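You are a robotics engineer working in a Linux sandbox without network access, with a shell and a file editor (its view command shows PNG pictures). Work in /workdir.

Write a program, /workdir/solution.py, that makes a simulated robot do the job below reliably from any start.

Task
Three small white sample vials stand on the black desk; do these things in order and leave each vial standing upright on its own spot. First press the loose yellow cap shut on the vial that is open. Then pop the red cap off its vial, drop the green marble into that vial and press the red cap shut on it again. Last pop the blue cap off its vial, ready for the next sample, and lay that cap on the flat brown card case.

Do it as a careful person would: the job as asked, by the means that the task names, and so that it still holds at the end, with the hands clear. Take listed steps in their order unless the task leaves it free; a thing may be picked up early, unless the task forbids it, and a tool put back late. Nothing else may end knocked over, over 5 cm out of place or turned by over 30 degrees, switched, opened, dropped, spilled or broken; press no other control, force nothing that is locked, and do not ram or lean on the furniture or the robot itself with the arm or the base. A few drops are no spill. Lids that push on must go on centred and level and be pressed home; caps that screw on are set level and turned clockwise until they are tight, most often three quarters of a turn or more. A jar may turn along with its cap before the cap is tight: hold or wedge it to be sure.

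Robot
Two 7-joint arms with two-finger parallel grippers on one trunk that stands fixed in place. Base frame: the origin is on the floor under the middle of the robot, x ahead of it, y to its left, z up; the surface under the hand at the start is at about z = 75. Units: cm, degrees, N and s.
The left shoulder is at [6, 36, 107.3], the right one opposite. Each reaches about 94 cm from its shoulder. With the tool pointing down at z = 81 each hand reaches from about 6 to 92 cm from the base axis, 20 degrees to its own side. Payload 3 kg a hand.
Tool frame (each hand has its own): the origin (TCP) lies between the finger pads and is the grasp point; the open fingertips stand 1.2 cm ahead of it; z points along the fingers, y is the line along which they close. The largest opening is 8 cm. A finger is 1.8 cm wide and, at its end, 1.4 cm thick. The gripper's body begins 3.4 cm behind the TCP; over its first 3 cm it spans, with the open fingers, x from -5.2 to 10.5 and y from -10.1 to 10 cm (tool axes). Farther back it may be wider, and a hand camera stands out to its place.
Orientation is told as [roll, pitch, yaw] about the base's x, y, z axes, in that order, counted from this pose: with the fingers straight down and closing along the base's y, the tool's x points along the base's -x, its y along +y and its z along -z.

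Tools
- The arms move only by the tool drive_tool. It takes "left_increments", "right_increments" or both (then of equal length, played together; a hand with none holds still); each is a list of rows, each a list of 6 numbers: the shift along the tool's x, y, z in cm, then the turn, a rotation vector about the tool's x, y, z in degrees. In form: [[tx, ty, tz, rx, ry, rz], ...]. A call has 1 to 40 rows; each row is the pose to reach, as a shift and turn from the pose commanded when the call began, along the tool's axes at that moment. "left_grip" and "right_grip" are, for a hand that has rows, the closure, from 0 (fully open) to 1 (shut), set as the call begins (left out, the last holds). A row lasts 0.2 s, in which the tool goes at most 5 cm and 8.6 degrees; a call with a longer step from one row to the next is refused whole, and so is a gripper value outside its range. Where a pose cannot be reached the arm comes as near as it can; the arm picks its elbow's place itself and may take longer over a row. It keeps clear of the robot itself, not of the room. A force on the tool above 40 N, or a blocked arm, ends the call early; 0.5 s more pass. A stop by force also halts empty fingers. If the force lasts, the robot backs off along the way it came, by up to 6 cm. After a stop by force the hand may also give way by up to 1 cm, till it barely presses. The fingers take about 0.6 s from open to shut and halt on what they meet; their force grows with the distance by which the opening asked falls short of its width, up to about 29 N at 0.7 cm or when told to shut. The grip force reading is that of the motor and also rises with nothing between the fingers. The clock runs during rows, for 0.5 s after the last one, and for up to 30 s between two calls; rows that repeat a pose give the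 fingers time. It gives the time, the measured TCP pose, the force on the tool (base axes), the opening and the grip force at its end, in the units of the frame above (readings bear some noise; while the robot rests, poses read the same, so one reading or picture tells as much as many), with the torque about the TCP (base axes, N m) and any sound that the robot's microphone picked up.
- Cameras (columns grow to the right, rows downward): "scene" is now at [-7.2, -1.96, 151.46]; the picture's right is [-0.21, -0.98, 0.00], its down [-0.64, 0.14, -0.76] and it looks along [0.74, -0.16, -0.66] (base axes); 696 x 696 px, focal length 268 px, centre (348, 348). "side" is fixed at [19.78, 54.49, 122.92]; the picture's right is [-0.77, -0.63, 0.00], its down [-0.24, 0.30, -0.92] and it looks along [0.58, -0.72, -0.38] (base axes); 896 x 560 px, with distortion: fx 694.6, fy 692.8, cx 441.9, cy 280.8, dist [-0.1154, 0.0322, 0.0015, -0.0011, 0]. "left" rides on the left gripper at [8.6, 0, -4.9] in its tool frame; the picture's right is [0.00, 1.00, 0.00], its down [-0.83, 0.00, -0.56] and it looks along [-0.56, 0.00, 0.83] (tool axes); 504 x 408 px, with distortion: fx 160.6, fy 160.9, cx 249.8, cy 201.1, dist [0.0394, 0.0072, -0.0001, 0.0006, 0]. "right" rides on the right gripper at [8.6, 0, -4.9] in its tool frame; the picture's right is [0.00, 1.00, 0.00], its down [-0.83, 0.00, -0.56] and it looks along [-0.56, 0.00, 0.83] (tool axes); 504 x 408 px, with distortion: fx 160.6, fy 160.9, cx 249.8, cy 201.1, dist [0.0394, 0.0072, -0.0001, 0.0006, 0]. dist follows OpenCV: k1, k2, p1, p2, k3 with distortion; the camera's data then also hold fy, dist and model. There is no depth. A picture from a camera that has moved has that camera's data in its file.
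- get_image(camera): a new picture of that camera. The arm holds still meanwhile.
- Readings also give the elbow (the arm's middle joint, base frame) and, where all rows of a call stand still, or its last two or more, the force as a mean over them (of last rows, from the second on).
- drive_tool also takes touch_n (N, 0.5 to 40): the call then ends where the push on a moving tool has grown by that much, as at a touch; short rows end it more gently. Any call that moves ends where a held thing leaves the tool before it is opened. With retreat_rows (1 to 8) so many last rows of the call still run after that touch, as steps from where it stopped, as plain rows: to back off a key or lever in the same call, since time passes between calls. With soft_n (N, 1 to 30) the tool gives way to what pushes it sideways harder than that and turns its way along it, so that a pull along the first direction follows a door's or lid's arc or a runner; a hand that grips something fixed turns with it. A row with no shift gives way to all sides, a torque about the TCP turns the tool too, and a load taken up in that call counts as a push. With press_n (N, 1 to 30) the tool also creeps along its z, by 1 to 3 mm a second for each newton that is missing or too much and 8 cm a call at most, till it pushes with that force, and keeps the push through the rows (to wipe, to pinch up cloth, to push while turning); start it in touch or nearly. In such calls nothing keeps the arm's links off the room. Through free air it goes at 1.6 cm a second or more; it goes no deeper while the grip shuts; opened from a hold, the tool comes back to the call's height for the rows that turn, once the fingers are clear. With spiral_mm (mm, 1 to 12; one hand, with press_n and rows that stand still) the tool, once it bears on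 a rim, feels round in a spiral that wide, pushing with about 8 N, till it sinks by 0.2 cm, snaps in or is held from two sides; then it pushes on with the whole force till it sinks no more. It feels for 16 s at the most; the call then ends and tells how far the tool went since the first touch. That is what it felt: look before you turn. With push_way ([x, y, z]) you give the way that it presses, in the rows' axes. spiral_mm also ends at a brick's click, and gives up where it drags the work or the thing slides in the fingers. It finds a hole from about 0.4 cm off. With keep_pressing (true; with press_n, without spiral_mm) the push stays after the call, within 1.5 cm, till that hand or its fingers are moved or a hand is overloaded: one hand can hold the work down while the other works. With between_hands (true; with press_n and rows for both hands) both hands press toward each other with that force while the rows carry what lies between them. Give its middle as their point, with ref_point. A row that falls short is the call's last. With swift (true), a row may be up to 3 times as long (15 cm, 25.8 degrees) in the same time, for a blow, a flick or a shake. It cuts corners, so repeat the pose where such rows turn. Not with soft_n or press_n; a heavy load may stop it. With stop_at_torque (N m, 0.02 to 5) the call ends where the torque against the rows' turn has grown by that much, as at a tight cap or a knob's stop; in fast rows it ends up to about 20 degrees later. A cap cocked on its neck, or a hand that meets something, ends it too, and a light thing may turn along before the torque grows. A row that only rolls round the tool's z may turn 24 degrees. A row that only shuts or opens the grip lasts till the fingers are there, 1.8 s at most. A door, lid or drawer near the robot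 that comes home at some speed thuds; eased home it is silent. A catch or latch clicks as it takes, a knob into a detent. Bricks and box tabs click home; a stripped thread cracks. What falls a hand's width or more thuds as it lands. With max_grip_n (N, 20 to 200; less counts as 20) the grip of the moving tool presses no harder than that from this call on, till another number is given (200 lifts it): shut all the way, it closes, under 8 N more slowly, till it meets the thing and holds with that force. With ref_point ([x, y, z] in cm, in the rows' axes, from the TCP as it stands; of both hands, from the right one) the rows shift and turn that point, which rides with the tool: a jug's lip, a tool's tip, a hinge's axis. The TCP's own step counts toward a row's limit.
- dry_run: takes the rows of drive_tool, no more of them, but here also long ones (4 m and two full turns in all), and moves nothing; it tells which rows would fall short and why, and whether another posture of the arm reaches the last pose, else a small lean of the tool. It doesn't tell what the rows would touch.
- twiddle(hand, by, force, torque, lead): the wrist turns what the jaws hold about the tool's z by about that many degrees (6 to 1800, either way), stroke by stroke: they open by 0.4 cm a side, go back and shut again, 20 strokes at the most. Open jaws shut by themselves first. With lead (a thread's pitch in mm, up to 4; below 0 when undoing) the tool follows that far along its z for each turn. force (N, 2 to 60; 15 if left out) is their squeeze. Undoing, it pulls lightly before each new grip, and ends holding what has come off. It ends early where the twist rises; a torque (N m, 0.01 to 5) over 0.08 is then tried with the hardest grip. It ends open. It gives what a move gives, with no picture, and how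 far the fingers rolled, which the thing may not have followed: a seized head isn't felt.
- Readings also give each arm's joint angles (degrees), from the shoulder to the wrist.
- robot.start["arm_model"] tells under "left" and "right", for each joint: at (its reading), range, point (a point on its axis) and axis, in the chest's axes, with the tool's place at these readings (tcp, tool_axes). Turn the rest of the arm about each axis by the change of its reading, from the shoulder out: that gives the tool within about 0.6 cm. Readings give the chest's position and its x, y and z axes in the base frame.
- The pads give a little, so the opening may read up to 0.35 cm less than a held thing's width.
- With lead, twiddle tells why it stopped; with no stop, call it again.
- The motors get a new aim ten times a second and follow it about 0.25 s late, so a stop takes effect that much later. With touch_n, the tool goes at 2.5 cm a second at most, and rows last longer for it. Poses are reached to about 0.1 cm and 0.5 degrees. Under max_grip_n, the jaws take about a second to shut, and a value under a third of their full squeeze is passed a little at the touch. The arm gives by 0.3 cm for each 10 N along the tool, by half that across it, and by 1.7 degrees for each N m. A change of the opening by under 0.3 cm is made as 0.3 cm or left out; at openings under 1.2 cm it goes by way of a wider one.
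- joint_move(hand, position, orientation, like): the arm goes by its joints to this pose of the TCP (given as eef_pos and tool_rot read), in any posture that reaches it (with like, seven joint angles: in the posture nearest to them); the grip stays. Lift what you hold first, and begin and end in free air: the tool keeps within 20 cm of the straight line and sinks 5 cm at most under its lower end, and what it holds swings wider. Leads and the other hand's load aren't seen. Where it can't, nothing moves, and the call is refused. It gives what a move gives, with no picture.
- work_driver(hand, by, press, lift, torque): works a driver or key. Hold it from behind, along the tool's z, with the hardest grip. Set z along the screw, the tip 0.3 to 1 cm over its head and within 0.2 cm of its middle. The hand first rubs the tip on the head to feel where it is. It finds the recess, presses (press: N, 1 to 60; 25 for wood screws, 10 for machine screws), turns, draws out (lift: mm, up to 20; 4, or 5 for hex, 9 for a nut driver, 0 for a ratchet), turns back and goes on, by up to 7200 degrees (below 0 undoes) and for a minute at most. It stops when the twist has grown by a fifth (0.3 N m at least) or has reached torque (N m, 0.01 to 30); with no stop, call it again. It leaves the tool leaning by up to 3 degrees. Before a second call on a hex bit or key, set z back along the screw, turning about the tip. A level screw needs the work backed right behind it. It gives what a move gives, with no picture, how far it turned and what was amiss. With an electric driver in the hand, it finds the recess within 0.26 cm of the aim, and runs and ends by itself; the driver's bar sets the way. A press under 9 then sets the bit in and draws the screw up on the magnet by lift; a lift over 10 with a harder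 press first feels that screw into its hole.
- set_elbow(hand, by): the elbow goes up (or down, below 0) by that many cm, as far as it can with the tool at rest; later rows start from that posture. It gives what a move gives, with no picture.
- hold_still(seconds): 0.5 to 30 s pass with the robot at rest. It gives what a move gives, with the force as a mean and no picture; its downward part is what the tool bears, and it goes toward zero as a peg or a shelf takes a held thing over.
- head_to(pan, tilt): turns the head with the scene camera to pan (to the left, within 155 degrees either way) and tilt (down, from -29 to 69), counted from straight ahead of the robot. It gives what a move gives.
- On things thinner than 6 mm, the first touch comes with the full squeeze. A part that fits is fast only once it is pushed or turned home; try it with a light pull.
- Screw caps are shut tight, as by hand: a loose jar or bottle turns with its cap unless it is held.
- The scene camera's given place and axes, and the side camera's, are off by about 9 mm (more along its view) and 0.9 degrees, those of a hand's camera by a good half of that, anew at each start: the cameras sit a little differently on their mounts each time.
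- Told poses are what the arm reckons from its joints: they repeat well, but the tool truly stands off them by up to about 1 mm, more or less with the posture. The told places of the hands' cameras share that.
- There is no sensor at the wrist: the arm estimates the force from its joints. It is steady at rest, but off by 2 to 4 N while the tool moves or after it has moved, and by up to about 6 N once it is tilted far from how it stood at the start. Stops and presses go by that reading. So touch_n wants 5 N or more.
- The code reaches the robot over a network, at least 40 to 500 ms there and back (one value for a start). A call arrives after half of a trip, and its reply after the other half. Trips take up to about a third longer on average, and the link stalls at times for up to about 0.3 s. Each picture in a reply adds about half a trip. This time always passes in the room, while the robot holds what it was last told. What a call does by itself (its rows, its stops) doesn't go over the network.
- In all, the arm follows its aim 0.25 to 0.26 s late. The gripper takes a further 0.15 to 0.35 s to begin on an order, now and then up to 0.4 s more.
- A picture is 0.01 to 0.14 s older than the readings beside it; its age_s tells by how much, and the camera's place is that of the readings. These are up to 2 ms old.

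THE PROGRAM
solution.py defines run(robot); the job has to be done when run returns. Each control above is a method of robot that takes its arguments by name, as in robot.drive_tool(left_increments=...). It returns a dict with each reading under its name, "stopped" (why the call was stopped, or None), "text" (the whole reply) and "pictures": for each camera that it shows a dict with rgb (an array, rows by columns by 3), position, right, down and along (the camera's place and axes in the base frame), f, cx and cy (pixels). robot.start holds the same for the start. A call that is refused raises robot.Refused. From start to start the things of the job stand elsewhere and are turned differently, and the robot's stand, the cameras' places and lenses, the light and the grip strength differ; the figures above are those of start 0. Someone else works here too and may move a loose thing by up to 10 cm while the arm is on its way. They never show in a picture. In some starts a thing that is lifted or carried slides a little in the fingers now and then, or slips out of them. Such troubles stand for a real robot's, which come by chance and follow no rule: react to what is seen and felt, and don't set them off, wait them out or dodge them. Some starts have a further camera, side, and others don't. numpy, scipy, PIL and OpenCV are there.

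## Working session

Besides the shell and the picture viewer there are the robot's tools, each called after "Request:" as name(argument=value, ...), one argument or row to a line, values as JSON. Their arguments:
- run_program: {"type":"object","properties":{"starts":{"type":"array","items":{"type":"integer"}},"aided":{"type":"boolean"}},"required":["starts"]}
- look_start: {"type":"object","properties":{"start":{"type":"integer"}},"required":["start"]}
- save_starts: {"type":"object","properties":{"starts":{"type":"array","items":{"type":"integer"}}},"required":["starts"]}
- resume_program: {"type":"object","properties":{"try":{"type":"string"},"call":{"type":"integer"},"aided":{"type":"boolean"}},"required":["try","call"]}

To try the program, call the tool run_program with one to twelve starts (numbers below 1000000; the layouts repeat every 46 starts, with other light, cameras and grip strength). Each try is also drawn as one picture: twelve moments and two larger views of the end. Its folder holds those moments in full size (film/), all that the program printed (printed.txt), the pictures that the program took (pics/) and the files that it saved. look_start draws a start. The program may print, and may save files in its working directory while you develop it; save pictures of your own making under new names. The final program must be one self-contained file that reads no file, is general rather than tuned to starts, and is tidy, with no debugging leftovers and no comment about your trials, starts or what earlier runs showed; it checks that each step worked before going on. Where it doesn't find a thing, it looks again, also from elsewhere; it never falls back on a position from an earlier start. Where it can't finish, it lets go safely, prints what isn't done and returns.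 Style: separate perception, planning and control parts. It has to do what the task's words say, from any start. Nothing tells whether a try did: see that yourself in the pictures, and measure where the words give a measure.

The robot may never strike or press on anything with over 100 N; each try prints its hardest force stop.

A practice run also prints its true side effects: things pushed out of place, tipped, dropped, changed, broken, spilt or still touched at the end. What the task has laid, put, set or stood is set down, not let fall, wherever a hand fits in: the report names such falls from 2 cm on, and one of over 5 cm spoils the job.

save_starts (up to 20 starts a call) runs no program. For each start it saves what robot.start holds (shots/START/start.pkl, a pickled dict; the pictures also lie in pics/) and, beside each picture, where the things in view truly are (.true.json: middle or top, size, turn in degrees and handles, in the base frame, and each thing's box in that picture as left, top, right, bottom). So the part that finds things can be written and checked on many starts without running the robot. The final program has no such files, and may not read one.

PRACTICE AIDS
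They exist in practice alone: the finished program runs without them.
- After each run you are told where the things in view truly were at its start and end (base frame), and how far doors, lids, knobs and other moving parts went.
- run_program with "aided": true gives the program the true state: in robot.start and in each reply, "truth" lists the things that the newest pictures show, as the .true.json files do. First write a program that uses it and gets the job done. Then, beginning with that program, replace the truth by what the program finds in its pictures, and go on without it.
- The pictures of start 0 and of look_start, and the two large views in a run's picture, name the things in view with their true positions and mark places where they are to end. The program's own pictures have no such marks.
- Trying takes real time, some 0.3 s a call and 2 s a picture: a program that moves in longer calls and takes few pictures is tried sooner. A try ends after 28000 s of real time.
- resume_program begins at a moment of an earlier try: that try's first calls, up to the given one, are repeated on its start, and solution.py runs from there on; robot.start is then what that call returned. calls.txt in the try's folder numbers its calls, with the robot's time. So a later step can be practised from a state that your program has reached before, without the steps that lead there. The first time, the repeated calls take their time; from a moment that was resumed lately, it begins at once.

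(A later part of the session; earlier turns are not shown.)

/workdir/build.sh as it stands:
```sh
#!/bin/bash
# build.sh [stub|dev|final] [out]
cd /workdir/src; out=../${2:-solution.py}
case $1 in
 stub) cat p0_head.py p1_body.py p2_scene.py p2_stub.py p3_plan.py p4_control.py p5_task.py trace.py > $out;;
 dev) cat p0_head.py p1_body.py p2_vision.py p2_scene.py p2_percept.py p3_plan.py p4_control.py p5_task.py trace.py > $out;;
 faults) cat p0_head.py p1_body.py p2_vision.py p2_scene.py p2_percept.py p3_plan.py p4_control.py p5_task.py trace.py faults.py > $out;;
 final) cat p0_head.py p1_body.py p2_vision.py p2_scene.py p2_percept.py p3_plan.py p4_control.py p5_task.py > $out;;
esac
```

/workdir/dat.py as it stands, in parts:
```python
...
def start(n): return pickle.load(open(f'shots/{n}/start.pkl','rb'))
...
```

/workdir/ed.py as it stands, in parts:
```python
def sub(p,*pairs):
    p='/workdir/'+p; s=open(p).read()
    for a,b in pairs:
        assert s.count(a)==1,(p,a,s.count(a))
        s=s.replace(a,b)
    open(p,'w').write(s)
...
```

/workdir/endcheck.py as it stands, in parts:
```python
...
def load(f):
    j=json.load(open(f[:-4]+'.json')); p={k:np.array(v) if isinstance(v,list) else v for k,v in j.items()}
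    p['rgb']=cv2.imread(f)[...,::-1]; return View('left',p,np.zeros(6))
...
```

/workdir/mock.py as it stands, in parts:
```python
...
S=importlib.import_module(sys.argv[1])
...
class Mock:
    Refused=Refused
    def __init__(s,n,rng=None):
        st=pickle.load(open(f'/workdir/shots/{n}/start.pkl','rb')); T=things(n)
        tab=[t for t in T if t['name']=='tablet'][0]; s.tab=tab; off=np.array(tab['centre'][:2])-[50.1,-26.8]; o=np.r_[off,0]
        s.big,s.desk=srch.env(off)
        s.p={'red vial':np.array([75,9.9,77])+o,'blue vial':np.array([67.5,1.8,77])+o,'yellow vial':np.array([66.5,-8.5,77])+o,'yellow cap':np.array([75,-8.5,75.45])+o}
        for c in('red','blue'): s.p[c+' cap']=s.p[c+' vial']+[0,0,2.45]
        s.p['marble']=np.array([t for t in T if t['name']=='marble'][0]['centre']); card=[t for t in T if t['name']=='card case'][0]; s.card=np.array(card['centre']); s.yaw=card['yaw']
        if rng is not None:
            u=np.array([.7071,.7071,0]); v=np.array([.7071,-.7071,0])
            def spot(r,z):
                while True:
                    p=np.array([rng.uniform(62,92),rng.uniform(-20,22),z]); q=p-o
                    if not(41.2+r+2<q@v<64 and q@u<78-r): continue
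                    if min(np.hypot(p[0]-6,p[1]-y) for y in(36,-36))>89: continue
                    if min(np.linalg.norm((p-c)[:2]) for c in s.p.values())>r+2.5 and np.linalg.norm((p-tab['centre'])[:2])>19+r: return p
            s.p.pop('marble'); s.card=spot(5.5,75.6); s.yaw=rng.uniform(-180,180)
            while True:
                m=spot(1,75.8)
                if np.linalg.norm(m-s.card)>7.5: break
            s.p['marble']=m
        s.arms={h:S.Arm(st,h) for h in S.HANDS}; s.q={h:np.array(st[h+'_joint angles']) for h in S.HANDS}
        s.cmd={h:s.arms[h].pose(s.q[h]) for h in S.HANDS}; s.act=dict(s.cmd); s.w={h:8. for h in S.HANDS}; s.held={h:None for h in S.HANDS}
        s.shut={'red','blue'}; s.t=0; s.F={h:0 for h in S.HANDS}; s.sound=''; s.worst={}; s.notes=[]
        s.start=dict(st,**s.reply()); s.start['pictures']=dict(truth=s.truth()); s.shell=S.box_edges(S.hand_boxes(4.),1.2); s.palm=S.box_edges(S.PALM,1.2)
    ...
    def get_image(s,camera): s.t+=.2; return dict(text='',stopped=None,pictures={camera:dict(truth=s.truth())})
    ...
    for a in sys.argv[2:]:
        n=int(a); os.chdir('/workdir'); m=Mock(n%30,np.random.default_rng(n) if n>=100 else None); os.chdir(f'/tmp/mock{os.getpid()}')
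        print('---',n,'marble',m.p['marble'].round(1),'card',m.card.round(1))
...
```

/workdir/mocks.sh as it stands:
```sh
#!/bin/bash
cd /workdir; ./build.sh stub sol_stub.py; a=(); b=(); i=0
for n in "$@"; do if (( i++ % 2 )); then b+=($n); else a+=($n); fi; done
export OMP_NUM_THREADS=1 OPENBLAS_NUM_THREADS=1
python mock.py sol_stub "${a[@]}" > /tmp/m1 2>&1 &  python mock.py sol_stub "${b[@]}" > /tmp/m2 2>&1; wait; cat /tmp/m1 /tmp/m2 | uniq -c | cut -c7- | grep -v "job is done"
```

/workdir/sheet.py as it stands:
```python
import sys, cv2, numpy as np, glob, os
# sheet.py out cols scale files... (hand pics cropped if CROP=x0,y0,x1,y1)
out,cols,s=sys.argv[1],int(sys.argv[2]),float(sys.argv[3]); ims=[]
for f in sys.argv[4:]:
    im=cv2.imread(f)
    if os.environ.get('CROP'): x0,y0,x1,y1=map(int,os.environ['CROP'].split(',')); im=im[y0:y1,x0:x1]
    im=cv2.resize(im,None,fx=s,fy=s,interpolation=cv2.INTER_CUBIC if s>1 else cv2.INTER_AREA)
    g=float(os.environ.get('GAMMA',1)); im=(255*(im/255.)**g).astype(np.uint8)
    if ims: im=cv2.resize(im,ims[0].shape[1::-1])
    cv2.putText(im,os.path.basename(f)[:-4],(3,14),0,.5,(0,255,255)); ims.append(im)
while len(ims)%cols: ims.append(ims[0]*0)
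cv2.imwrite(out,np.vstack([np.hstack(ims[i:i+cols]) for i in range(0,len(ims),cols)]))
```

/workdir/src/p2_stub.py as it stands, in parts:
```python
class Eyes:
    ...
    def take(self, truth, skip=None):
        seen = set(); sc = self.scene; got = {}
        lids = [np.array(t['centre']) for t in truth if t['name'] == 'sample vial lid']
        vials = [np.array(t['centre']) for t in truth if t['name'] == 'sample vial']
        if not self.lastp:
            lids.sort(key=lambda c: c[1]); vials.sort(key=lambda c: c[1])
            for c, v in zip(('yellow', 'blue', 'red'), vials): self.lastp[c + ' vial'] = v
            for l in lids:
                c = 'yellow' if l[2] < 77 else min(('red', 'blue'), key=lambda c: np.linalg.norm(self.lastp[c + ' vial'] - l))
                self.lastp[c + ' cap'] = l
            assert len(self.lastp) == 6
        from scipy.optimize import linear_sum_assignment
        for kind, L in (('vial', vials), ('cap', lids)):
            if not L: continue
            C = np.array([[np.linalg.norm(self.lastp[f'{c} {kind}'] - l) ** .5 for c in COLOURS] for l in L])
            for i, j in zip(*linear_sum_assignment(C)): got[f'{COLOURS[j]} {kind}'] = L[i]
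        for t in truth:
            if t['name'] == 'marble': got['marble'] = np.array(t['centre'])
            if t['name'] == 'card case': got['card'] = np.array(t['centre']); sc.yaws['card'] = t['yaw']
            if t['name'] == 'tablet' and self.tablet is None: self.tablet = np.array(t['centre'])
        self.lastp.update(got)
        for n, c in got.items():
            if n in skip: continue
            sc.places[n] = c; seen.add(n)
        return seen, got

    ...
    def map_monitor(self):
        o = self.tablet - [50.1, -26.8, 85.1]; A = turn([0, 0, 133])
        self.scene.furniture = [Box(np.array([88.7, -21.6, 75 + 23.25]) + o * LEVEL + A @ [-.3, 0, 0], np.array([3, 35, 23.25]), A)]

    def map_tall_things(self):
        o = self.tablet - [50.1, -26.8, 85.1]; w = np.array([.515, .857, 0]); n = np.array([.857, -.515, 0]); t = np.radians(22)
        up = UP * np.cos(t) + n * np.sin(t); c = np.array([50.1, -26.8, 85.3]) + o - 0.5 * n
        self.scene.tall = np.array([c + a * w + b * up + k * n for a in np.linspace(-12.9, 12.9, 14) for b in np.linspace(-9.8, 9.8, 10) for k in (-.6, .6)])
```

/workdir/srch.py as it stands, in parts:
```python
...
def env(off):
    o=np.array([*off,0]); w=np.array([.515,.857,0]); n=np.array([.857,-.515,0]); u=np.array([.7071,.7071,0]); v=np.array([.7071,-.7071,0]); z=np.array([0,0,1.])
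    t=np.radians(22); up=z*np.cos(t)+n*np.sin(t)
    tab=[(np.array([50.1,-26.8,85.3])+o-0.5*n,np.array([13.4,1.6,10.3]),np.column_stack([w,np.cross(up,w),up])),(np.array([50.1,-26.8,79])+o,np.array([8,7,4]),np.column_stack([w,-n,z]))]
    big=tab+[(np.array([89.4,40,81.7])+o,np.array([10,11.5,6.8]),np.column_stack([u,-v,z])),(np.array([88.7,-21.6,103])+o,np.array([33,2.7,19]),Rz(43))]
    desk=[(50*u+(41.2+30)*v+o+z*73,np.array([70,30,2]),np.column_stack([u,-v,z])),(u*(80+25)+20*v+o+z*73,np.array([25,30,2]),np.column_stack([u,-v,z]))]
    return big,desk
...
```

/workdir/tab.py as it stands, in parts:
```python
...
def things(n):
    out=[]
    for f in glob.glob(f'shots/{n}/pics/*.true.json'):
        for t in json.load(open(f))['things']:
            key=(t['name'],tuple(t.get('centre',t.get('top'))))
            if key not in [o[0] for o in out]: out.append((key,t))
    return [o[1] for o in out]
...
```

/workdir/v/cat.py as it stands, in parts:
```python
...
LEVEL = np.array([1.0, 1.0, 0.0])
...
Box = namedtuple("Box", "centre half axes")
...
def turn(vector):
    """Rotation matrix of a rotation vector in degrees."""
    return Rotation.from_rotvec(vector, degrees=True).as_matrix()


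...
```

View /workdir/runs/021_start35/film.png

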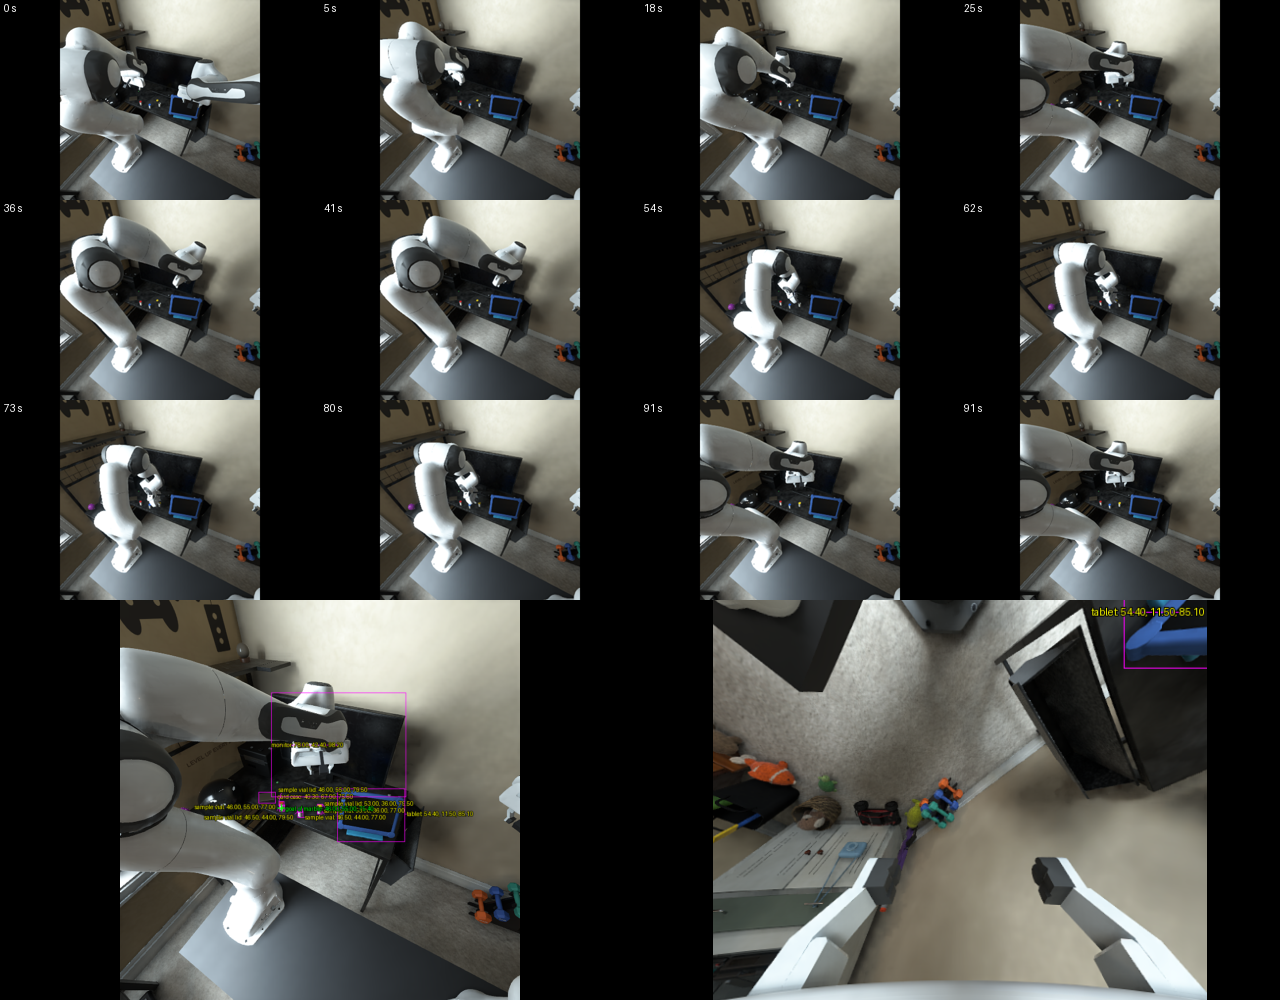

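```bash
cd /workdir; P=runs/021_start32/pics; CROP=150,110,350,310 GAMMA=0.7 python sheet.py v/s32.png 6 1.3 $P/{107_right,110_right,112_right,117_left,119_left,121_left,141_right,154_left,156_left,158_left,166_left,170_left,174_left,182_left,184_left,186_left,191_left,194_left,215_left,221_left,232_right,235_right,237_right,241_right}.png; head -c 600 runs/021_start32/calls.txt
```

```text
1 2.1 s joint_move
2 3.6 s joint_move
3 4.7 s joint_move
4 6.2 s joint_move
5 7.6 s joint_move
6 9.3 s joint_move
7 9.5 s get_image
8 11.5 s joint_move
9 12.9 s joint_move
10 13.0 s get_image
11 15.6 s joint_move
12 17.4 s joint_move
13 17.6 s get_image
14 20.5 s joint_move
15 22.6 s joint_move
16 24.8 s joint_move
17 26.9 s joint_move
18 29.0 s joint_move
19 29.1 s get_image
20 31.8 s joint_move
21 34.3 s joint_move
22 35.8 s joint_move
23 37.9 s joint_move
24 39.3 s joint_move
25 39.5 s get_image
26 42.6 s joint_move
27 44.4 s joint_move
28 44.6 s get_image
29 46.9 s joint_move
30 48.6 s joi
```

View /workdir/v/s32.png

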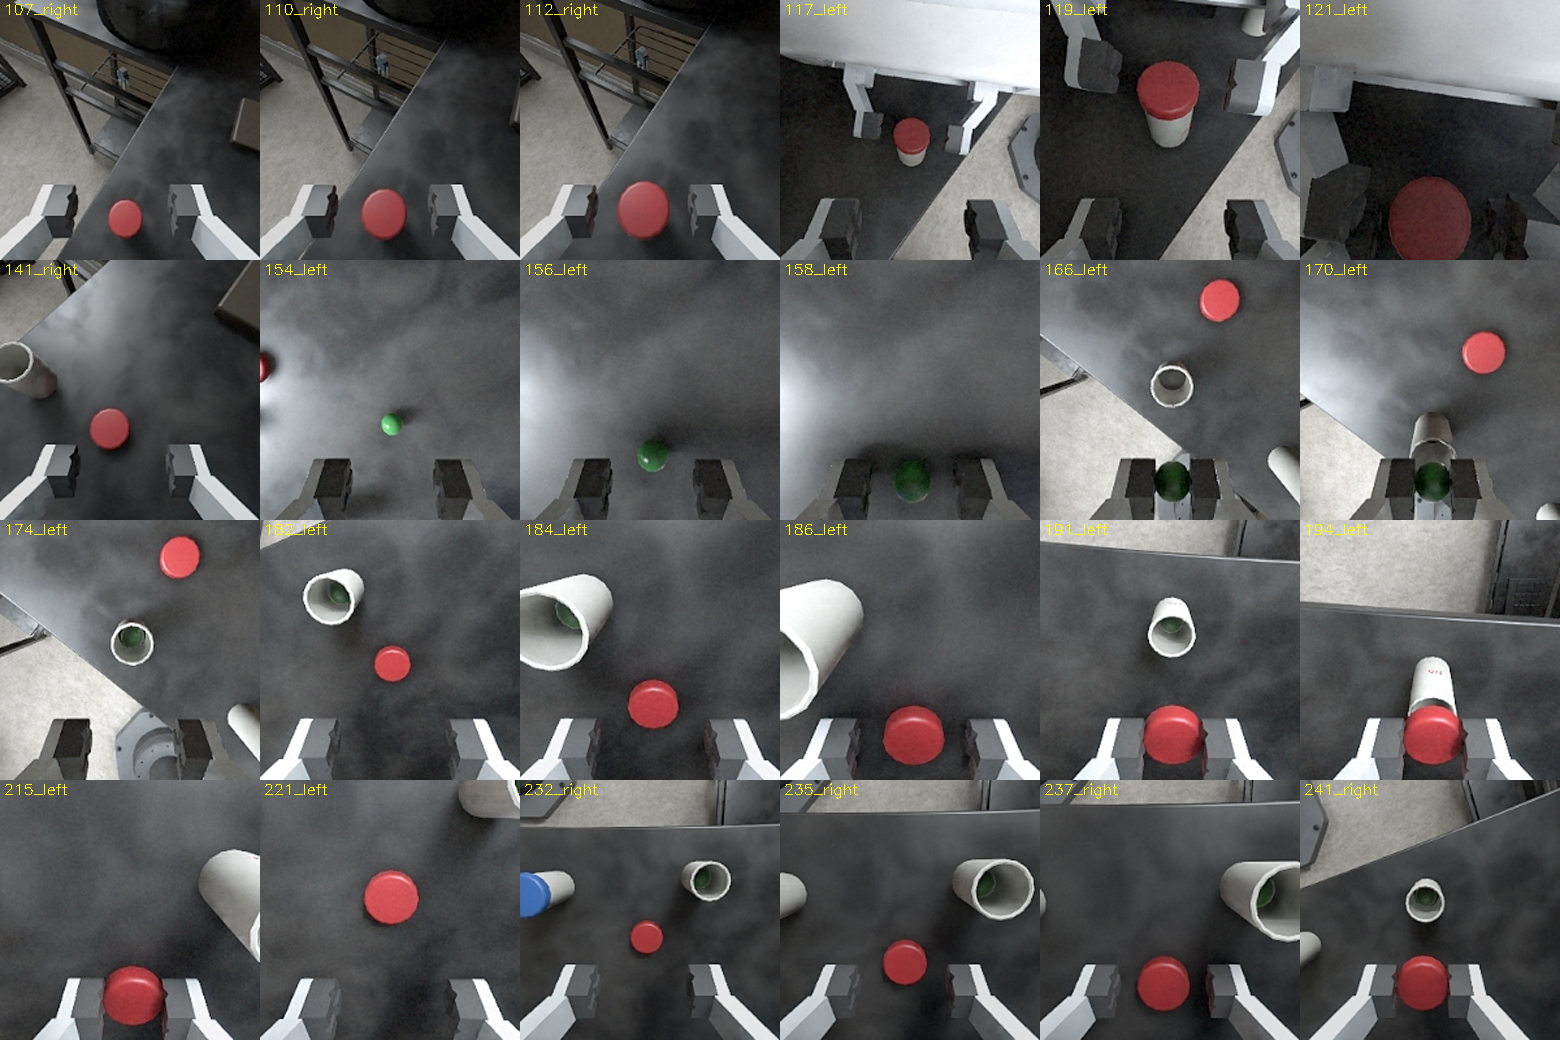

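```bash
cd /workdir; P=runs/021_start32/pics; python - <<'E'
import cv2,numpy as np
P='runs/021_start32/pics/'
L=[('112_right',(245,270)),('119_left',(249,180)),('141_right',(234,240)),('166_left',(288,141)),('184_left',(252,252)),('186_left',(253,276)),('221_left',(220,200)),('237_right',(245,266)),('081_left',(250,270)),('073_left',(250,270))]
ims=[]
for n,(x,y) in L:
    im=cv2.imread(P+n+'.png')[y-35:y+35,x-35:x+35]
    im=cv2.resize(im,None,fx=4.5,fy=4.5,interpolation=cv2.INTER_CUBIC); im=(255*(im/255.)**.8).astype(np.uint8)
    cv2.putText(im,n,(3,14),0,.5,(0,255,255)); ims.append(im)
cv2.imwrite('v/s32b.png',np.vstack([np.hstack(ims[:5]),np.hstack(ims[5:])]))
E
cat shots/32/pics/000_scene.true.json | head -c 1500
```

```text
{"time_s": 0.0, "things": [{"name": "sample vial", "centre": [59.4, -8.5, 77.0], "size": [2.4, 2.4, 4.0], "yaw": -135.0, "tilt": 0, "foot_top_z": [75.0, 79.0], "box": [422, 336, 431, 350]}, {"name": "sample vial", "centre": [67.9, 9.9, 77.0], "size": [2.4, 2.4, 4.0], "yaw": -135.0, "tilt": 0, "foot_top_z": [75.0, 79.0], "box": [370, 313, 378, 323]}, {"name": "marble", "centre": [68.2, -3.7, 75.8], "size": [1.6, 1.6, 1.6], "yaw": -138.0, "tilt": 0, "foot_top_z": [75.0, 76.6]}, {"name": "sample", "top": [67.9, 9.9, 75.4], "size": [1.4, 1.4], "yaw": -135.0}, {"name": "sample vial", "centre": [60.5, 1.8, 77.0], "size": [2.4, 2.4, 4.0], "yaw": -135.0, "tilt": 0, "foot_top_z": [75.0, 79.0], "box": [391, 333, 399, 342]}, {"name": "card case", "centre": [86.5, 14.3, 75.6], "size": [6.5, 9.0, 1.2], "yaw": -130.0, "tilt": 0, "foot_top_z": [75.0, 76.2], "box": [356, 275, 384, 294]}, {"name": "tablet wake button", "centre": [42.1, -34.4, 94.9], "handles": [[42.2, -34.5, 95.2]], "moves": "slides", "axis": [-0.29, 0.18, -0.94], "now": -0.0, "shut_open": [0.0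, 0.3]}, {"name": "tablet", "centre": [43.0, -26.8, 85.1], "size": [26.8, 14.0, 20.2], "yaw": -121.0, "tilt": 0, "foot_top_z": [75.0, 95.2], "box": [440, 324, 580, 440]}, {"name": "monitor", "centre": [81.6, -21.6, 98.2], "size": [66.0, 17.0, 46.5], "yaw": -137.0, "tilt": 0, "foot_top_z": [75.0, 121.5], "box": [407, 131, 636, 355]}, {"name": "monitor power button", "centre": [71.0, -23.4, 76.5], "handles": [[71.0, -23.4, 76.7]], "moves"
```

View /workdir/v/s32b.png

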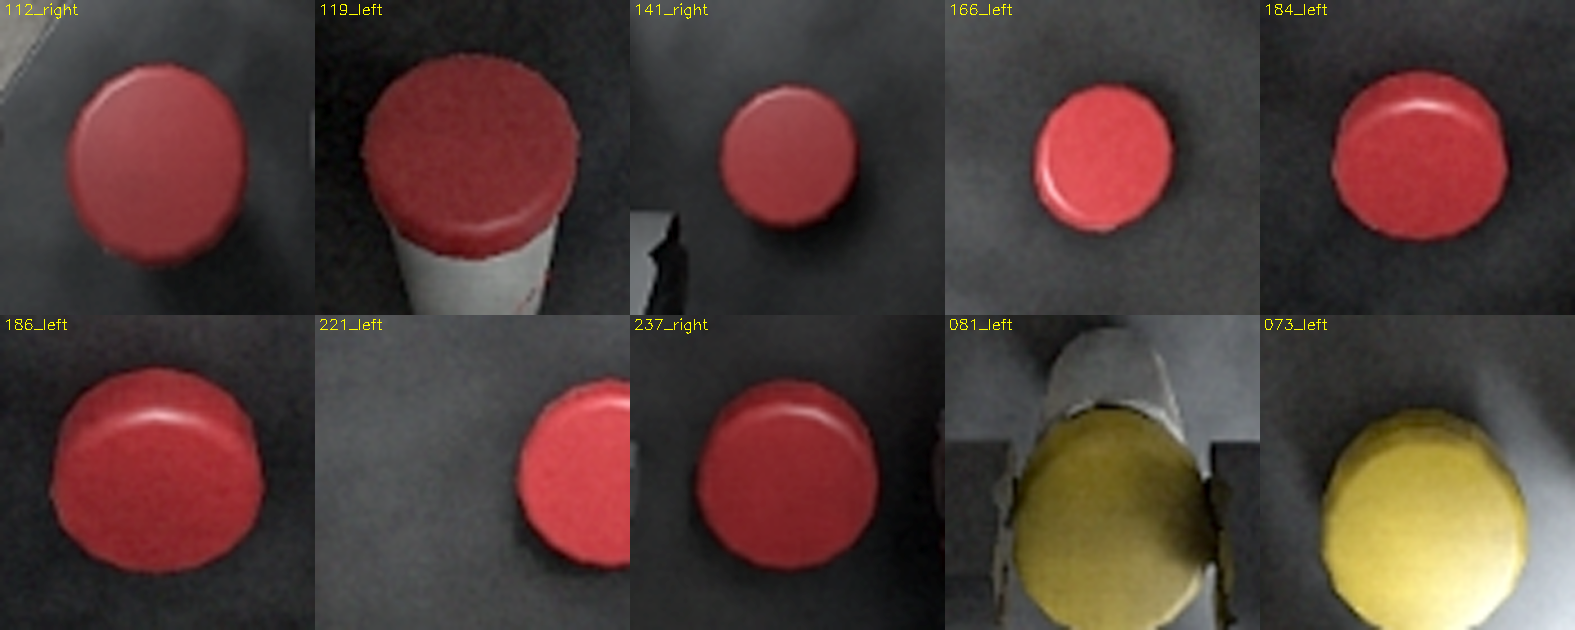

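```bash
cd /workdir; cat > solution.py <<'E'
def run(robot):
    r = robot.get_image(camera="right")
    for t in r["truth"]:
        if "vial" in t["name"] or t["name"] == "marble":
            print(t)
    print(r["text"][:600])
E
sed -n 100,116p runs/021_start32/calls.txt
```

```text
100 160.1 s drive_tool
101 161.0 s drive_tool
102 161.8 s drive_tool
103 162.7 s drive_tool
104 163.8 s drive_tool
105 165.2 s drive_tool
106 168.7 s drive_tool
107 170.7 s joint_move
108 172.3 s joint_move
109 173.8 s joint_move
110 174.9 s drive_tool
111 183.0 s drive_tool
112 184.2 s drive_tool
113 185.8 s drive_tool
114 187.5 s drive_tool
115 187.7 s get_image
116 195.3 s joint_move
```

Request:
resume_program(
  try="021_start32",
  call=115,
  aided=true,
)

```text
start 32: the program ran to its end; ended at 188 s after 1 calls; force stops 0; side effects: none; picture: runs/023_start32/film.png
truly, at the start (base frame, cm): sample vial middle [59.4, -8.5, 77.0], turned -135.0 degrees; sample vial middle [67.9, 9.9, 77.0], turned -135.0 degrees; marble middle [68.2, -3.7, 75.8], turned -138.0 degrees; sample top [67.9, 9.9, 75.4], turned -135.0 degrees; sample vial middle [60.5, 1.8, 77.0], turned -135.0 degrees; card case middle [86.5, 14.3, 75.6], turned -130.0 degrees; tablet wake button middle [42.1, -34.4, 94.9], slid to -0.0 (shut 0.0, open 0.3); tablet middle [43.0, -26.8, 85.1], turned -121.0 degrees; monitor middle [81.6, -21.6, 98.2], turned -137.0 degrees; monitor power button middle [71.0, -23.4, 76.5], slid to -0.0 (shut 0.0, open 0.3); sample vial lid middle [60.5, 1.8, 79.5], turned -135.0 degrees; sample vial lid middle [67.9, -8.5, 75.4], turned -135.0 degrees; sample vial lid middle [67.9, 9.9, 79.5], turned -135.0 degrees; skate helmet middle [82.4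, 40.0, 81.7], turned -135.0 degrees; old phone middle [87.0, 38.9, 133.6], turned -120.0 degrees
truly, at the end (base frame, cm): sample vial middle [59.3, -8.5, 77.0], turned -135.0 degrees; sample vial middle [67.8, 9.9, 77.0], turned -135.0 degrees; marble middle [68.2, -3.7, 75.8], turned -138.0 degrees; sample top [67.8, 9.9, 75.4], turned -135.0 degrees; sample vial middle [60.5, 1.8, 77.0], turned -135.0 degrees; card case middle [86.5, 14.3, 75.6], turned -130.0 degrees; sample vial lid middle [72.7, 6.3, 75.5], turned 161.0 degrees; sample vial lid middle [60.5, 1.8, 79.5], turned -135.0 degrees; sample vial lid middle [59.3, -8.5, 79.5], turned -151.0 degrees; monitor power button middle [71.0, -23.4, 76.5], slid to -0.0 (shut 0.0, open 0.3); monitor video lead middle [98.5, -16.2, 78.4]; computer backup button middle [103.1, 8.4, 92.2], slid to -0.0 (shut 0.0, open 0.3); monitor middle [81.6, -21.6, 98.2], turned -137.0 degrees; skate helmet middle [82.4, 40.0, 81.7], turned -135.0 degrees; computer power button middle [108.0, 19.0, 92.3], slid to -0.0 (shut 0.0, open 0.3); computer middle [112.6, 11.5, 83.9], turned -135.0 degrees
truly, parts that move: tablet wake button slides from 0 (shut) to 3 (open) mm: -0 at the start, -0 to -0 on the way, -0 at the end; monitor power button slides from 0 (shut) to 3 (open) mm: -0 at the start, -0 to -0 on the way, -0 at the end; computer backup button slides from 0 (shut) to 3 (open) mm: -0 at the start, -0 to -0 on the way, -0 at the end; computer power button slides from 0 (shut) to 3 (open) mm: -0 at the start, -0 to -0 on the way, -0 at the end
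{'name': 'sample vial', 'centre': [59.3, -8.5, 77.0], 'size': [2.4, 2.4, 4.0], 'yaw': -135.0, 'tilt': 0, 'foot_top_z': [75.0, 79.0]}
{'name': 'sample vial', 'centre': [67.8, 9.9, 77.0], 'size': [2.4, 2.4, 4.0], 'yaw': -135.0, 'tilt': 0, 'foot_top_z': [75.0, 79.0]}
{'name': 'marble', 'centre': [68.2, -3.7, 75.8], 'size': [1.6, 1.6, 1.6], 'yaw': -138.0, 'tilt': 0, 'foot_top_z': [75.0, 76.6]}
{'name': 'sample vial', 'centre': [60.5, 1.8, 77.0], 'size': [2.4, 2.4, 4.0], 'yaw': -135.0, 'tilt': 0, 'foot_top_z': [75.0, 79.0]}
{'name': 'sample vial lid', 'centre': [72.7, 6.3, 75.5], 'size': [2.6, 2.6, 0.9], 'yaw': 161.0, 'tilt': 180, 'foot_top_z': [75.0, 75.9]}
{'name': 'sample vial lid', 'centre': [60.5, 1.8, 79.5], 'size': [2.6, 2.6, 0.9], 'yaw': -135.0, 'tilt': 0, 'foot_top_z': [79.0, 79.9]}
{'name': 'sample vial lid', 'centre': [59.3, -8.5, 79.5], 'size': [2.6, 2.6, 0.9], 'yaw': -151.0, 'tilt': 0, 'foot_top_z': [79.0, 79.9]}
taken
```

```bash
cd /workdir; ./build.sh final; cat tab.py; python - <<'E'
import pickle,numpy as np
from tab import things
for n in list(range(0,40)):
    s=pickle.load(open(f'shots/{n}/start.pkl','rb'))
    T=things(n); tab=[t for t in T if t['name']=='tablet'][0]
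    print(n,s['left_eef_pos'],s['left_tool_rot'],s['right_eef_pos'],s['right_tool_rot'],tab['centre'],tab['yaw'])
E
```

```text
import pickle, json, glob, numpy as np
def things(n):
    out=[]
    for f in glob.glob(f'shots/{n}/pics/*.true.json'):
        for t in json.load(open(f))['things']:
            key=(t['name'],tuple(t.get('centre',t.get('top'))))
            if key not in [o[0] for o in out]: out.append((key,t))
    return [o[1] for o in out]
if __name__=='__main__':
  for n in range(30):
    s=pickle.load(open(f'shots/{n}/start.pkl','rb'))
    print('---',n,list(s['pictures']),'L',s['left_eef_pos'],s['left_tool_rot'],'R',s['right_eef_pos'],s['right_tool_rot'],'chest',s['chest position'],s['head pan, tilt'])
    for t in sorted(things(n),key=lambda t:t['name']):
        if 'button' in t['name']: continue
        print('    ',t['name'],t.get('centre',t.get('top')),t.get('size'),t.get('yaw'),t.get('tilt'))
0 [60.53, 24.74, 102.25] [0.0, 0.0, 0.0] [51.07, -24.76, 108.13] [0.0, 0.0, 0.0] [50.1, -26.8, 85.1] -121.0
1 [50.49, 20.33, 104.59] [0.0, 0.0, 0.0] [47.27, -25.83, 106.2] [0.0, 0.0, 0.0] [46.6, -30.3, 85.1] -121.0
2 [52.1, 27.48, 103.98] [0.1, 0.1, -0.1] [48.25, -20.21, 107.46] [0.0, 0.1, 0.0] [46.6, -30.3, 85.1] -121.0
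3 [49.82, 18.6, 110.14] [0.0, 0.0, 0.0] [51.74, -17.33, 109.97] [0.0, 0.0, 0.4] [46.6, -30.3, 85.1] -121.0
4 [58.81, 17.9, 110.37] [0.0, 0.0, 0.0] [59.31, -30.99, 106.8] [0.0, 0.0, 0.0] [50.1, -33.9, 85.1] -121.0
5 [61.66, 24.3, 108.02] [0.0, -0.1, 0.0] [53.04, -19.98, 108.45] [0.0, 0.0, -0.1] [50.1, -33.9, 85.1] -121.0
6 [60.77, 29.93, 109.58] [0.0, 0.0, 0.0] [48.29, -21.84, 108.08] [0.0, 0.0, 0.0] [50.1, -26.8, 85.1] -121.0
7 [48.5, 17.53, 109.36] [0.0, 0.0, 0.0] [55.69, -23.22, 107.91] [0.0, -0.1, 0.1] [50.1, -26.8, 85.1] -121.0
8 [47.04, 24.96, 109.44] [0.0, 0.0, -0.1] [62.74, -25.24, 105.1] [0.0, 0.1, 0.0] [46.6, -30.3, 85.1] -121.0
9 [63.73, 28.04, 106.68] [0.0, 0.0, 0.0] [60.4, -19.29, 109.47] [0.0, 0.0, 0.1] [43.0, -26.8, 85.1] -121.0
10 [55.21, 30.08, 100.78] [0.0, 0.0, 0.0] [54.78, -19.95, 101.99] [0.0, 0.0, 0.0] [46.6, -23.3, 85.1] -121.0
11 [62.36, 18.16, 108.42] [0.0, 0.0, 0.1] [51.06, -28.13, 102.24] [0.0, 0.0, 0.0] [50.1, -33.9, 85.1] -121.0
12 [52.9, 19.75, 104.1] [0.0, 0.0, 0.0] [52.47, -18.54, 100.66] [0.0, 0.0, 0.0] [46.6, -30.3, 85.1] -121.0
13 [57.5, 23.34, 102.84] [0.0, -0.1, 0.0] [55.39, -25.94, 107.77] [0.0, 0.0, 0.0] [46.6, -30.3, 85.1] -121.0
14 [61.01, 15.75, 109.87] [0.0, 0.0, 0.0] [51.68, -36.47, 102.66] [0.0, 0.1, 0.1] [46.6, -37.4, 85.1] -121.0
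15 [65.15, 22.01, 107.35] [0.0, 0.1, 0.0] [52.29, -20.53, 104.5] [0.0, 0.0, 0.0] [46.6, -30.3, 85.1] -121.0
16 [53.17, 27.89, 102.93] [0.0, 0.0, 0.0] [60.45, -23.59, 103.85] [0.0, 0.0, 0.0] [50.1, -26.8, 85.1] -121.0
17 [54.52, 17.61, 100.76] [0.0, 0.0, 0.0] [56.01, -26.15, 103.97] [0.0, 0.0, 0.0] [46.6, -30.3, 85.1] -121.0
18 [54.96, 20.42, 108.05] [0.0, 0.0, 0.0] [49.62, -16.11, 103.97] [0.0, 0.0, 0.0] [46.6, -30.3, 85.1] -121.0
19 [50.54, 16.64, 108.52] [-0.1, 0.0, 0.1] [46.3, -23.09, 100.91] [0.0, 0.0, 0.0] [46.6, -30.3, 85.1] -121.0
20 [55.25, 24.52, 101.79] [0.0, 0.0, 0.0] [45.63, -16.66, 100.85] [0.0, 0.0, 0.0] [43.0, -26.8, 85.1] -121.0
21 [57.24, 26.48, 108.75] [0.0, 0.0, 0.0] [63.53, -25.72, 102.95] [0.0, 0.1, 0.0] [46.6, -30.3, 85.1] -121.0
22 [49.05, 21.18, 102.6] [0.0, 0.1, -0.1] [43.58, -21.31, 106.88] [0.0, -0.1, 0.1] [43.0, -26.8, 85.1] -121.0
23 [47.03, 22.18, 107.16] [0.0, 0.0, 0.0] [61.82, -30.07, 108.45] [0.0, 0.0, 0.0] [50.1, -33.9, 85.1] -121.0
24 [60.45, 25.41, 105.98] [0.0, 0.0, 0.0] [42.14, -24.02, 108.68] [0.0, 0.0, 0.0] [46.6, -30.3, 85.1] -121.0
25 [63.17, 19.34, 104.11] [0.0, 0.0, 0.0] [61.2, -28.68, 107.14] [0.0, -0.1, 0.0] [46.6, -37.4, 85.1] -121.0
26 [64.62, 26.61, 107.04] [0.0, -0.1, 0.0] [58.69, -33.98, 101.22] [0.0, 0.0, 0.0] [50.1, -33.9, 85.1] -121.0
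27 [54.98, 26.14, 107.02] [0.0, 0.0, 0.0] [60.84, -20.52, 108.86] [0.0, 0.0, 0.1] [46.6, -23.3, 85.1] -121.0
28 [59.21, 27.66, 109.27] [0.0, 0.0, 0.0] [55.15, -23.24, 107.41] [0.0, -0.1, 0.0] [53.6, -30.3, 85.1] -121.0
29 [47.68, 19.7, 102.62] [0.0, 0.0, 0.0] [57.16, -21.41, 105.62] [0.0, 0.0, 0.0] [50.1, -26.8, 85.1] -121.0
30 [58.24, 38.51, 100.51] [0.0, 0.1, 0.0] [65.39, -15.8, 105.98] [0.0, -0.1, 0.0] [46.6, -23.3, 85.1] -121.0
31 [58.82, 21.0, 102.69] [0.0, 0.0, 0.1] [58.5, -25.78, 109.58] [-0.1, 0.1, 0.0] [43.0, -33.9, 85.1] -121.0
32 [55.78, 30.03, 108.38] [0.0, 0.0, 0.0] [55.5, -18.79, 100.79] [0.0, 0.0, 0.0] [43.0, -26.8, 85.1] -121.0
33 [54.6, 25.3, 103.08] [0.0, 0.0, 0.0] [65.85, -16.69, 105.73] [0.0, -0.1, -0.1] [50.1, -26.8, 85.1] -121.0
34 [58.56, 19.13, 108.21] [0.0, 0.0, 0.1] [47.9, -30.77, 105.3] [0.0, 0.0, -0.1] [43.0, -33.9, 85.1] -121.0
35 [41.0, 53.18, 102.2] [0.0, 0.2, -0.2] [40.61, 6.0, 104.9] [0.1, -0.1, 0.2] [54.4, 11.5, 85.1] -76.0
36 [65.38, 19.02, 102.99] [0.0, 0.0, 0.0] [44.71, -30.11, 109.39] [0.1, 0.0, 0.0] [46.6, -37.4, 85.1] -121.0
37 [49.05, 22.59, 111.1] [0.0, -0.1, 0.0] [51.7, -25.12, 110.8] [-0.1, 0.1, 0.2] [53.6, -30.3, 85.1] -121.0
38 [50.83, 19.82, 100.57] [0.0, 0.0, -0.1] [47.81, -21.63, 108.56] [0.0, 0.0, 0.0] [43.0, -33.9, 85.1] -121.0
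39 [44.24, 46.78, 103.38] [0.0, -0.1, 0.0] [40.62, 6.01, 105.8] [0.0, 0.0, 0.0] [49.4, 6.5, 85.1] -76.0
```

View /workdir/shots/39/pics/000_scene.png

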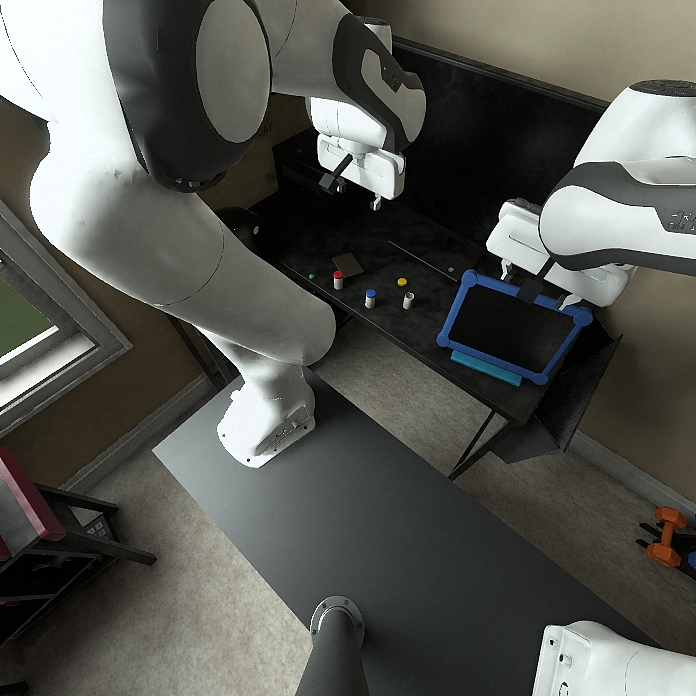

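```bash
cd /workdir; cp -r src src_bak6 2>/dev/null; cat ed.py; python - <<'E'
from ed import sub
sub('mock.py',
("""s.tab=tab; off=np.array(tab['centre'][:2])-[50.1,-26.8]; o=np.r_[off,0]
        s.big,s.desk=srch.env(off)
        s.p={'red vial':np.array([75,9.9,77])+o,'blue vial':np.array([67.5,1.8,77])+o,'yellow vial':np.array([66.5,-8.5,77])+o,'yellow cap':np.array([75,-8.5,75.45])+o}
""","""tab=dict(tab)
        old=np.array(tab['centre']),tab['yaw']
        if stand is not None: tab['centre'],tab['yaw']=[stand[0],stand[1],85.1],stand[2]-76
        s.tab=tab; A=S.turn([0,0,tab['yaw']+121]); W=s.W=lambda p:(np.array(p,float)-[50.1,-26.8,85.1])@A.T+tab['centre']; s.A=A
        again=lambda p:(np.array(p,float)-old[0])@S.turn([0,0,tab['yaw']-old[1]]).T+tab['centre']
        s.big,s.desk=[[(W(c),h,A@R) for c,h,R in B] for B in srch.env([0,0])]
        s.p={'red vial':W([75,9.9,77]),'blue vial':W([67.5,1.8,77]),'yellow vial':W([66.5,-8.5,77]),'yellow cap':W([75,-8.5,75.45])}
"""),
("def __init__(s,n,rng=None):","def __init__(s,n,rng=None,stand=None):"),
("s.p['marble']=np.array([t for t in T if t['name']=='marble'][0]['centre']); card=[t for t in T if t['name']=='card case'][0]; s.card=np.array(card['centre']); s.yaw=card['yaw']",
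 "s.p['marble']=again([t for t in T if t['name']=='marble'][0]['centre']); card=[t for t in T if t['name']=='card case'][0]; s.card=again(card['centre']); s.yaw=card['yaw']+tab['yaw']-old[1]"),
("p=np.array([rng.uniform(62,92),rng.uniform(-20,22),z]); q=p-o","q=np.array([rng.uniform(62,92),rng.uniform(-20,25),z]); p=W(q)"),
("""        n=int(a); os.chdir('/workdir'); m=Mock(n%30,np.random.default_rng(n) if n>=100 else None);""",
 """        n,*stand=a.split(':'); n=int(n); stand=list(map(float,stand)) or None; os.chdir('/workdir'); m=Mock(n%100 if n%100<40 else n%30,np.random.default_rng(n) if n>=100 else None,stand);"""),
("print('---',n,","print('---',a,"),
)
sub('src/p2_stub.py',
("""            lids.sort(key=lambda c: c[1]); vials.sort(key=lambda c: c[1])
""","""            tab = [t for t in truth if t['name'] == 'tablet'][0]; self.A = turn([0, 0, tab['yaw'] + 121])
            vials.sort(key=lambda c: (c @ self.A)[1])
"""),
("""        o = self.tablet - [50.1, -26.8, 85.1]; A = turn([0, 0, 133])
        self.scene.furniture = [Box(np.array([88.7, -21.6, 75 + 23.25]) + o * LEVEL + A @ [-.3, 0, 0], np.array([3, 35, 23.25]), A)]
""","""        A = turn([0, 0, 133])
        self.scene.furniture = [Box(self.W(np.array([88.7, -21.6, 75 + 23.25]) + A @ [-.3, 0, 0]), np.array([3, 35, 23.25]), self.A @ A)]

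    def W(self, p): return (p - [50.1, -26.8, 85.1]) @ self.A.T + self.tablet
"""),
("o = self.tablet - [50.1, -26.8, 85.1]; w =","w ="),
("85.3]) + o - 0.5 * n","85.3]) - 0.5 * n"),
("np.array([c + a * w","self.W(np.array([c + a * w"),
("for k in (-.6, .6)])","for k in (-.6, .6)]))"),
)
E
./mocks.sh 35 39 3 31
```

```text
def sub(p,*pairs):
    p='/workdir/'+p; s=open(p).read()
    for a,b in pairs:
        assert s.count(a)==1,(p,a,s.count(a))
        s=s.replace(a,b)
    open(p,'w').write(s)
def span(p,a,b,new):
    p='/workdir/'+p; s=open(p).read(); i=s.index(a); j=s.index(b,i) if b else len(s)
    open(p,'w').write(s[:i]+new+s[j:])
1 --- 35 marble [62.7 70.  75.8] card [49.3 67.9 75.6]
4 A view is left out: no way to move the right hand.
6 Setback: no way to get both hands to the red vial.
1 Not done: pop the red cap off; drop the marble into the red cap's vial; press the red cap shut; pop the blue cap off; lay the blue cap on the card case; see that the vials stand upright.
1 pick l(-60,33); put l(-78,33); h7
1 calls 59 robot time 69.6 cpu 18
1     {'tablet': (3.6, 'l', 'close_vial/go', np.float64(36.0)), 'helmet': (25.4, 'l', 'survey/go', np.float64(3.0)), 'monitor': (7.9, 'l', 'close_vial/go', np.float64(51.6))} []
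1     cap on card [16.9 17.1  3.9]
1 --- 3 marble [89.8  6.8 75.8] card [78.9  0.3 75.6]
1 pick r(-46,24); put r(-79,24); h7; pop l(-85,58) r(85,64); put r(-8,44); h10; pick l(-16,44); put l(-6,33); h7; pick r(-20,24); put r(-9,24); h7; pop l(-45,58) r(120,64); put r(56,51); put r(56,51); h6
1 calls 255 robot time 357.6 cpu 45
1     {'tablet': (2.5, 'r', 'drop_marble/park/go', np.float64(182.6)), 'helmet': (1.1, 'l', 'open_vial', np.float64(133.1)), 'monitor': (2.1, 'r', 'open_vial/set_down/go', np.float64(329.7))} []
1     cap on card [-0.  -0.   1.1]
1 --- 39 marble [38.2 57.7 75.8] card [48.6 52.9 75.6]
4 A view is left out: no way to move the right hand.
6 Setback: no way to get both hands to the red vial.
1 Not done: pop the red cap off; drop the marble into the red cap's vial; press the red cap shut; pop the blue cap off; lay the blue cap on the card case; see that the vials stand upright.
1 pick l(-161,0); put l(-133,0); h2
1 calls 61 robot time 70.5 cpu 18
1     {'tablet': (2.6, 'l', 'close_vial', np.float64(54.6)), 'helmet': (28.3, 'l', 'close_vial', np.float64(47.8)), 'monitor': (6.9, 'l', 'close_vial/go', np.float64(36.4))} []
1     cap on card [ -0.6 -15.6   3.9]
1 --- 31 marble [64.8 -7.1 75.8] card [85.   5.2 75.6]
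1 pick r(-96,39); put r(-117,39); h7; pop l(-90,58) r(75,64); put r(57,44); h6; pick l(-162,12); put l(-130,12); h6; pick r(129,12); put r(146,12); h6; pop l(-50,58) r(120,64); put r(46,51); put r(5,42); h13; pick l(6,39); put l(20,42); h5
1 calls 274 robot time 365.0 cpu 53
1     {'tablet': (1.7, 'r', 'lay_on_card/park/go', np.float64(320.0)), 'helmet': (0.8, 'l', 'open_vial', np.float64(130.8)), 'monitor': (2.2, 'r', 'open_vial/set_down/go', np.float64(290.5))} []
1     cap on card [-1.5 -0.   1.1]
```

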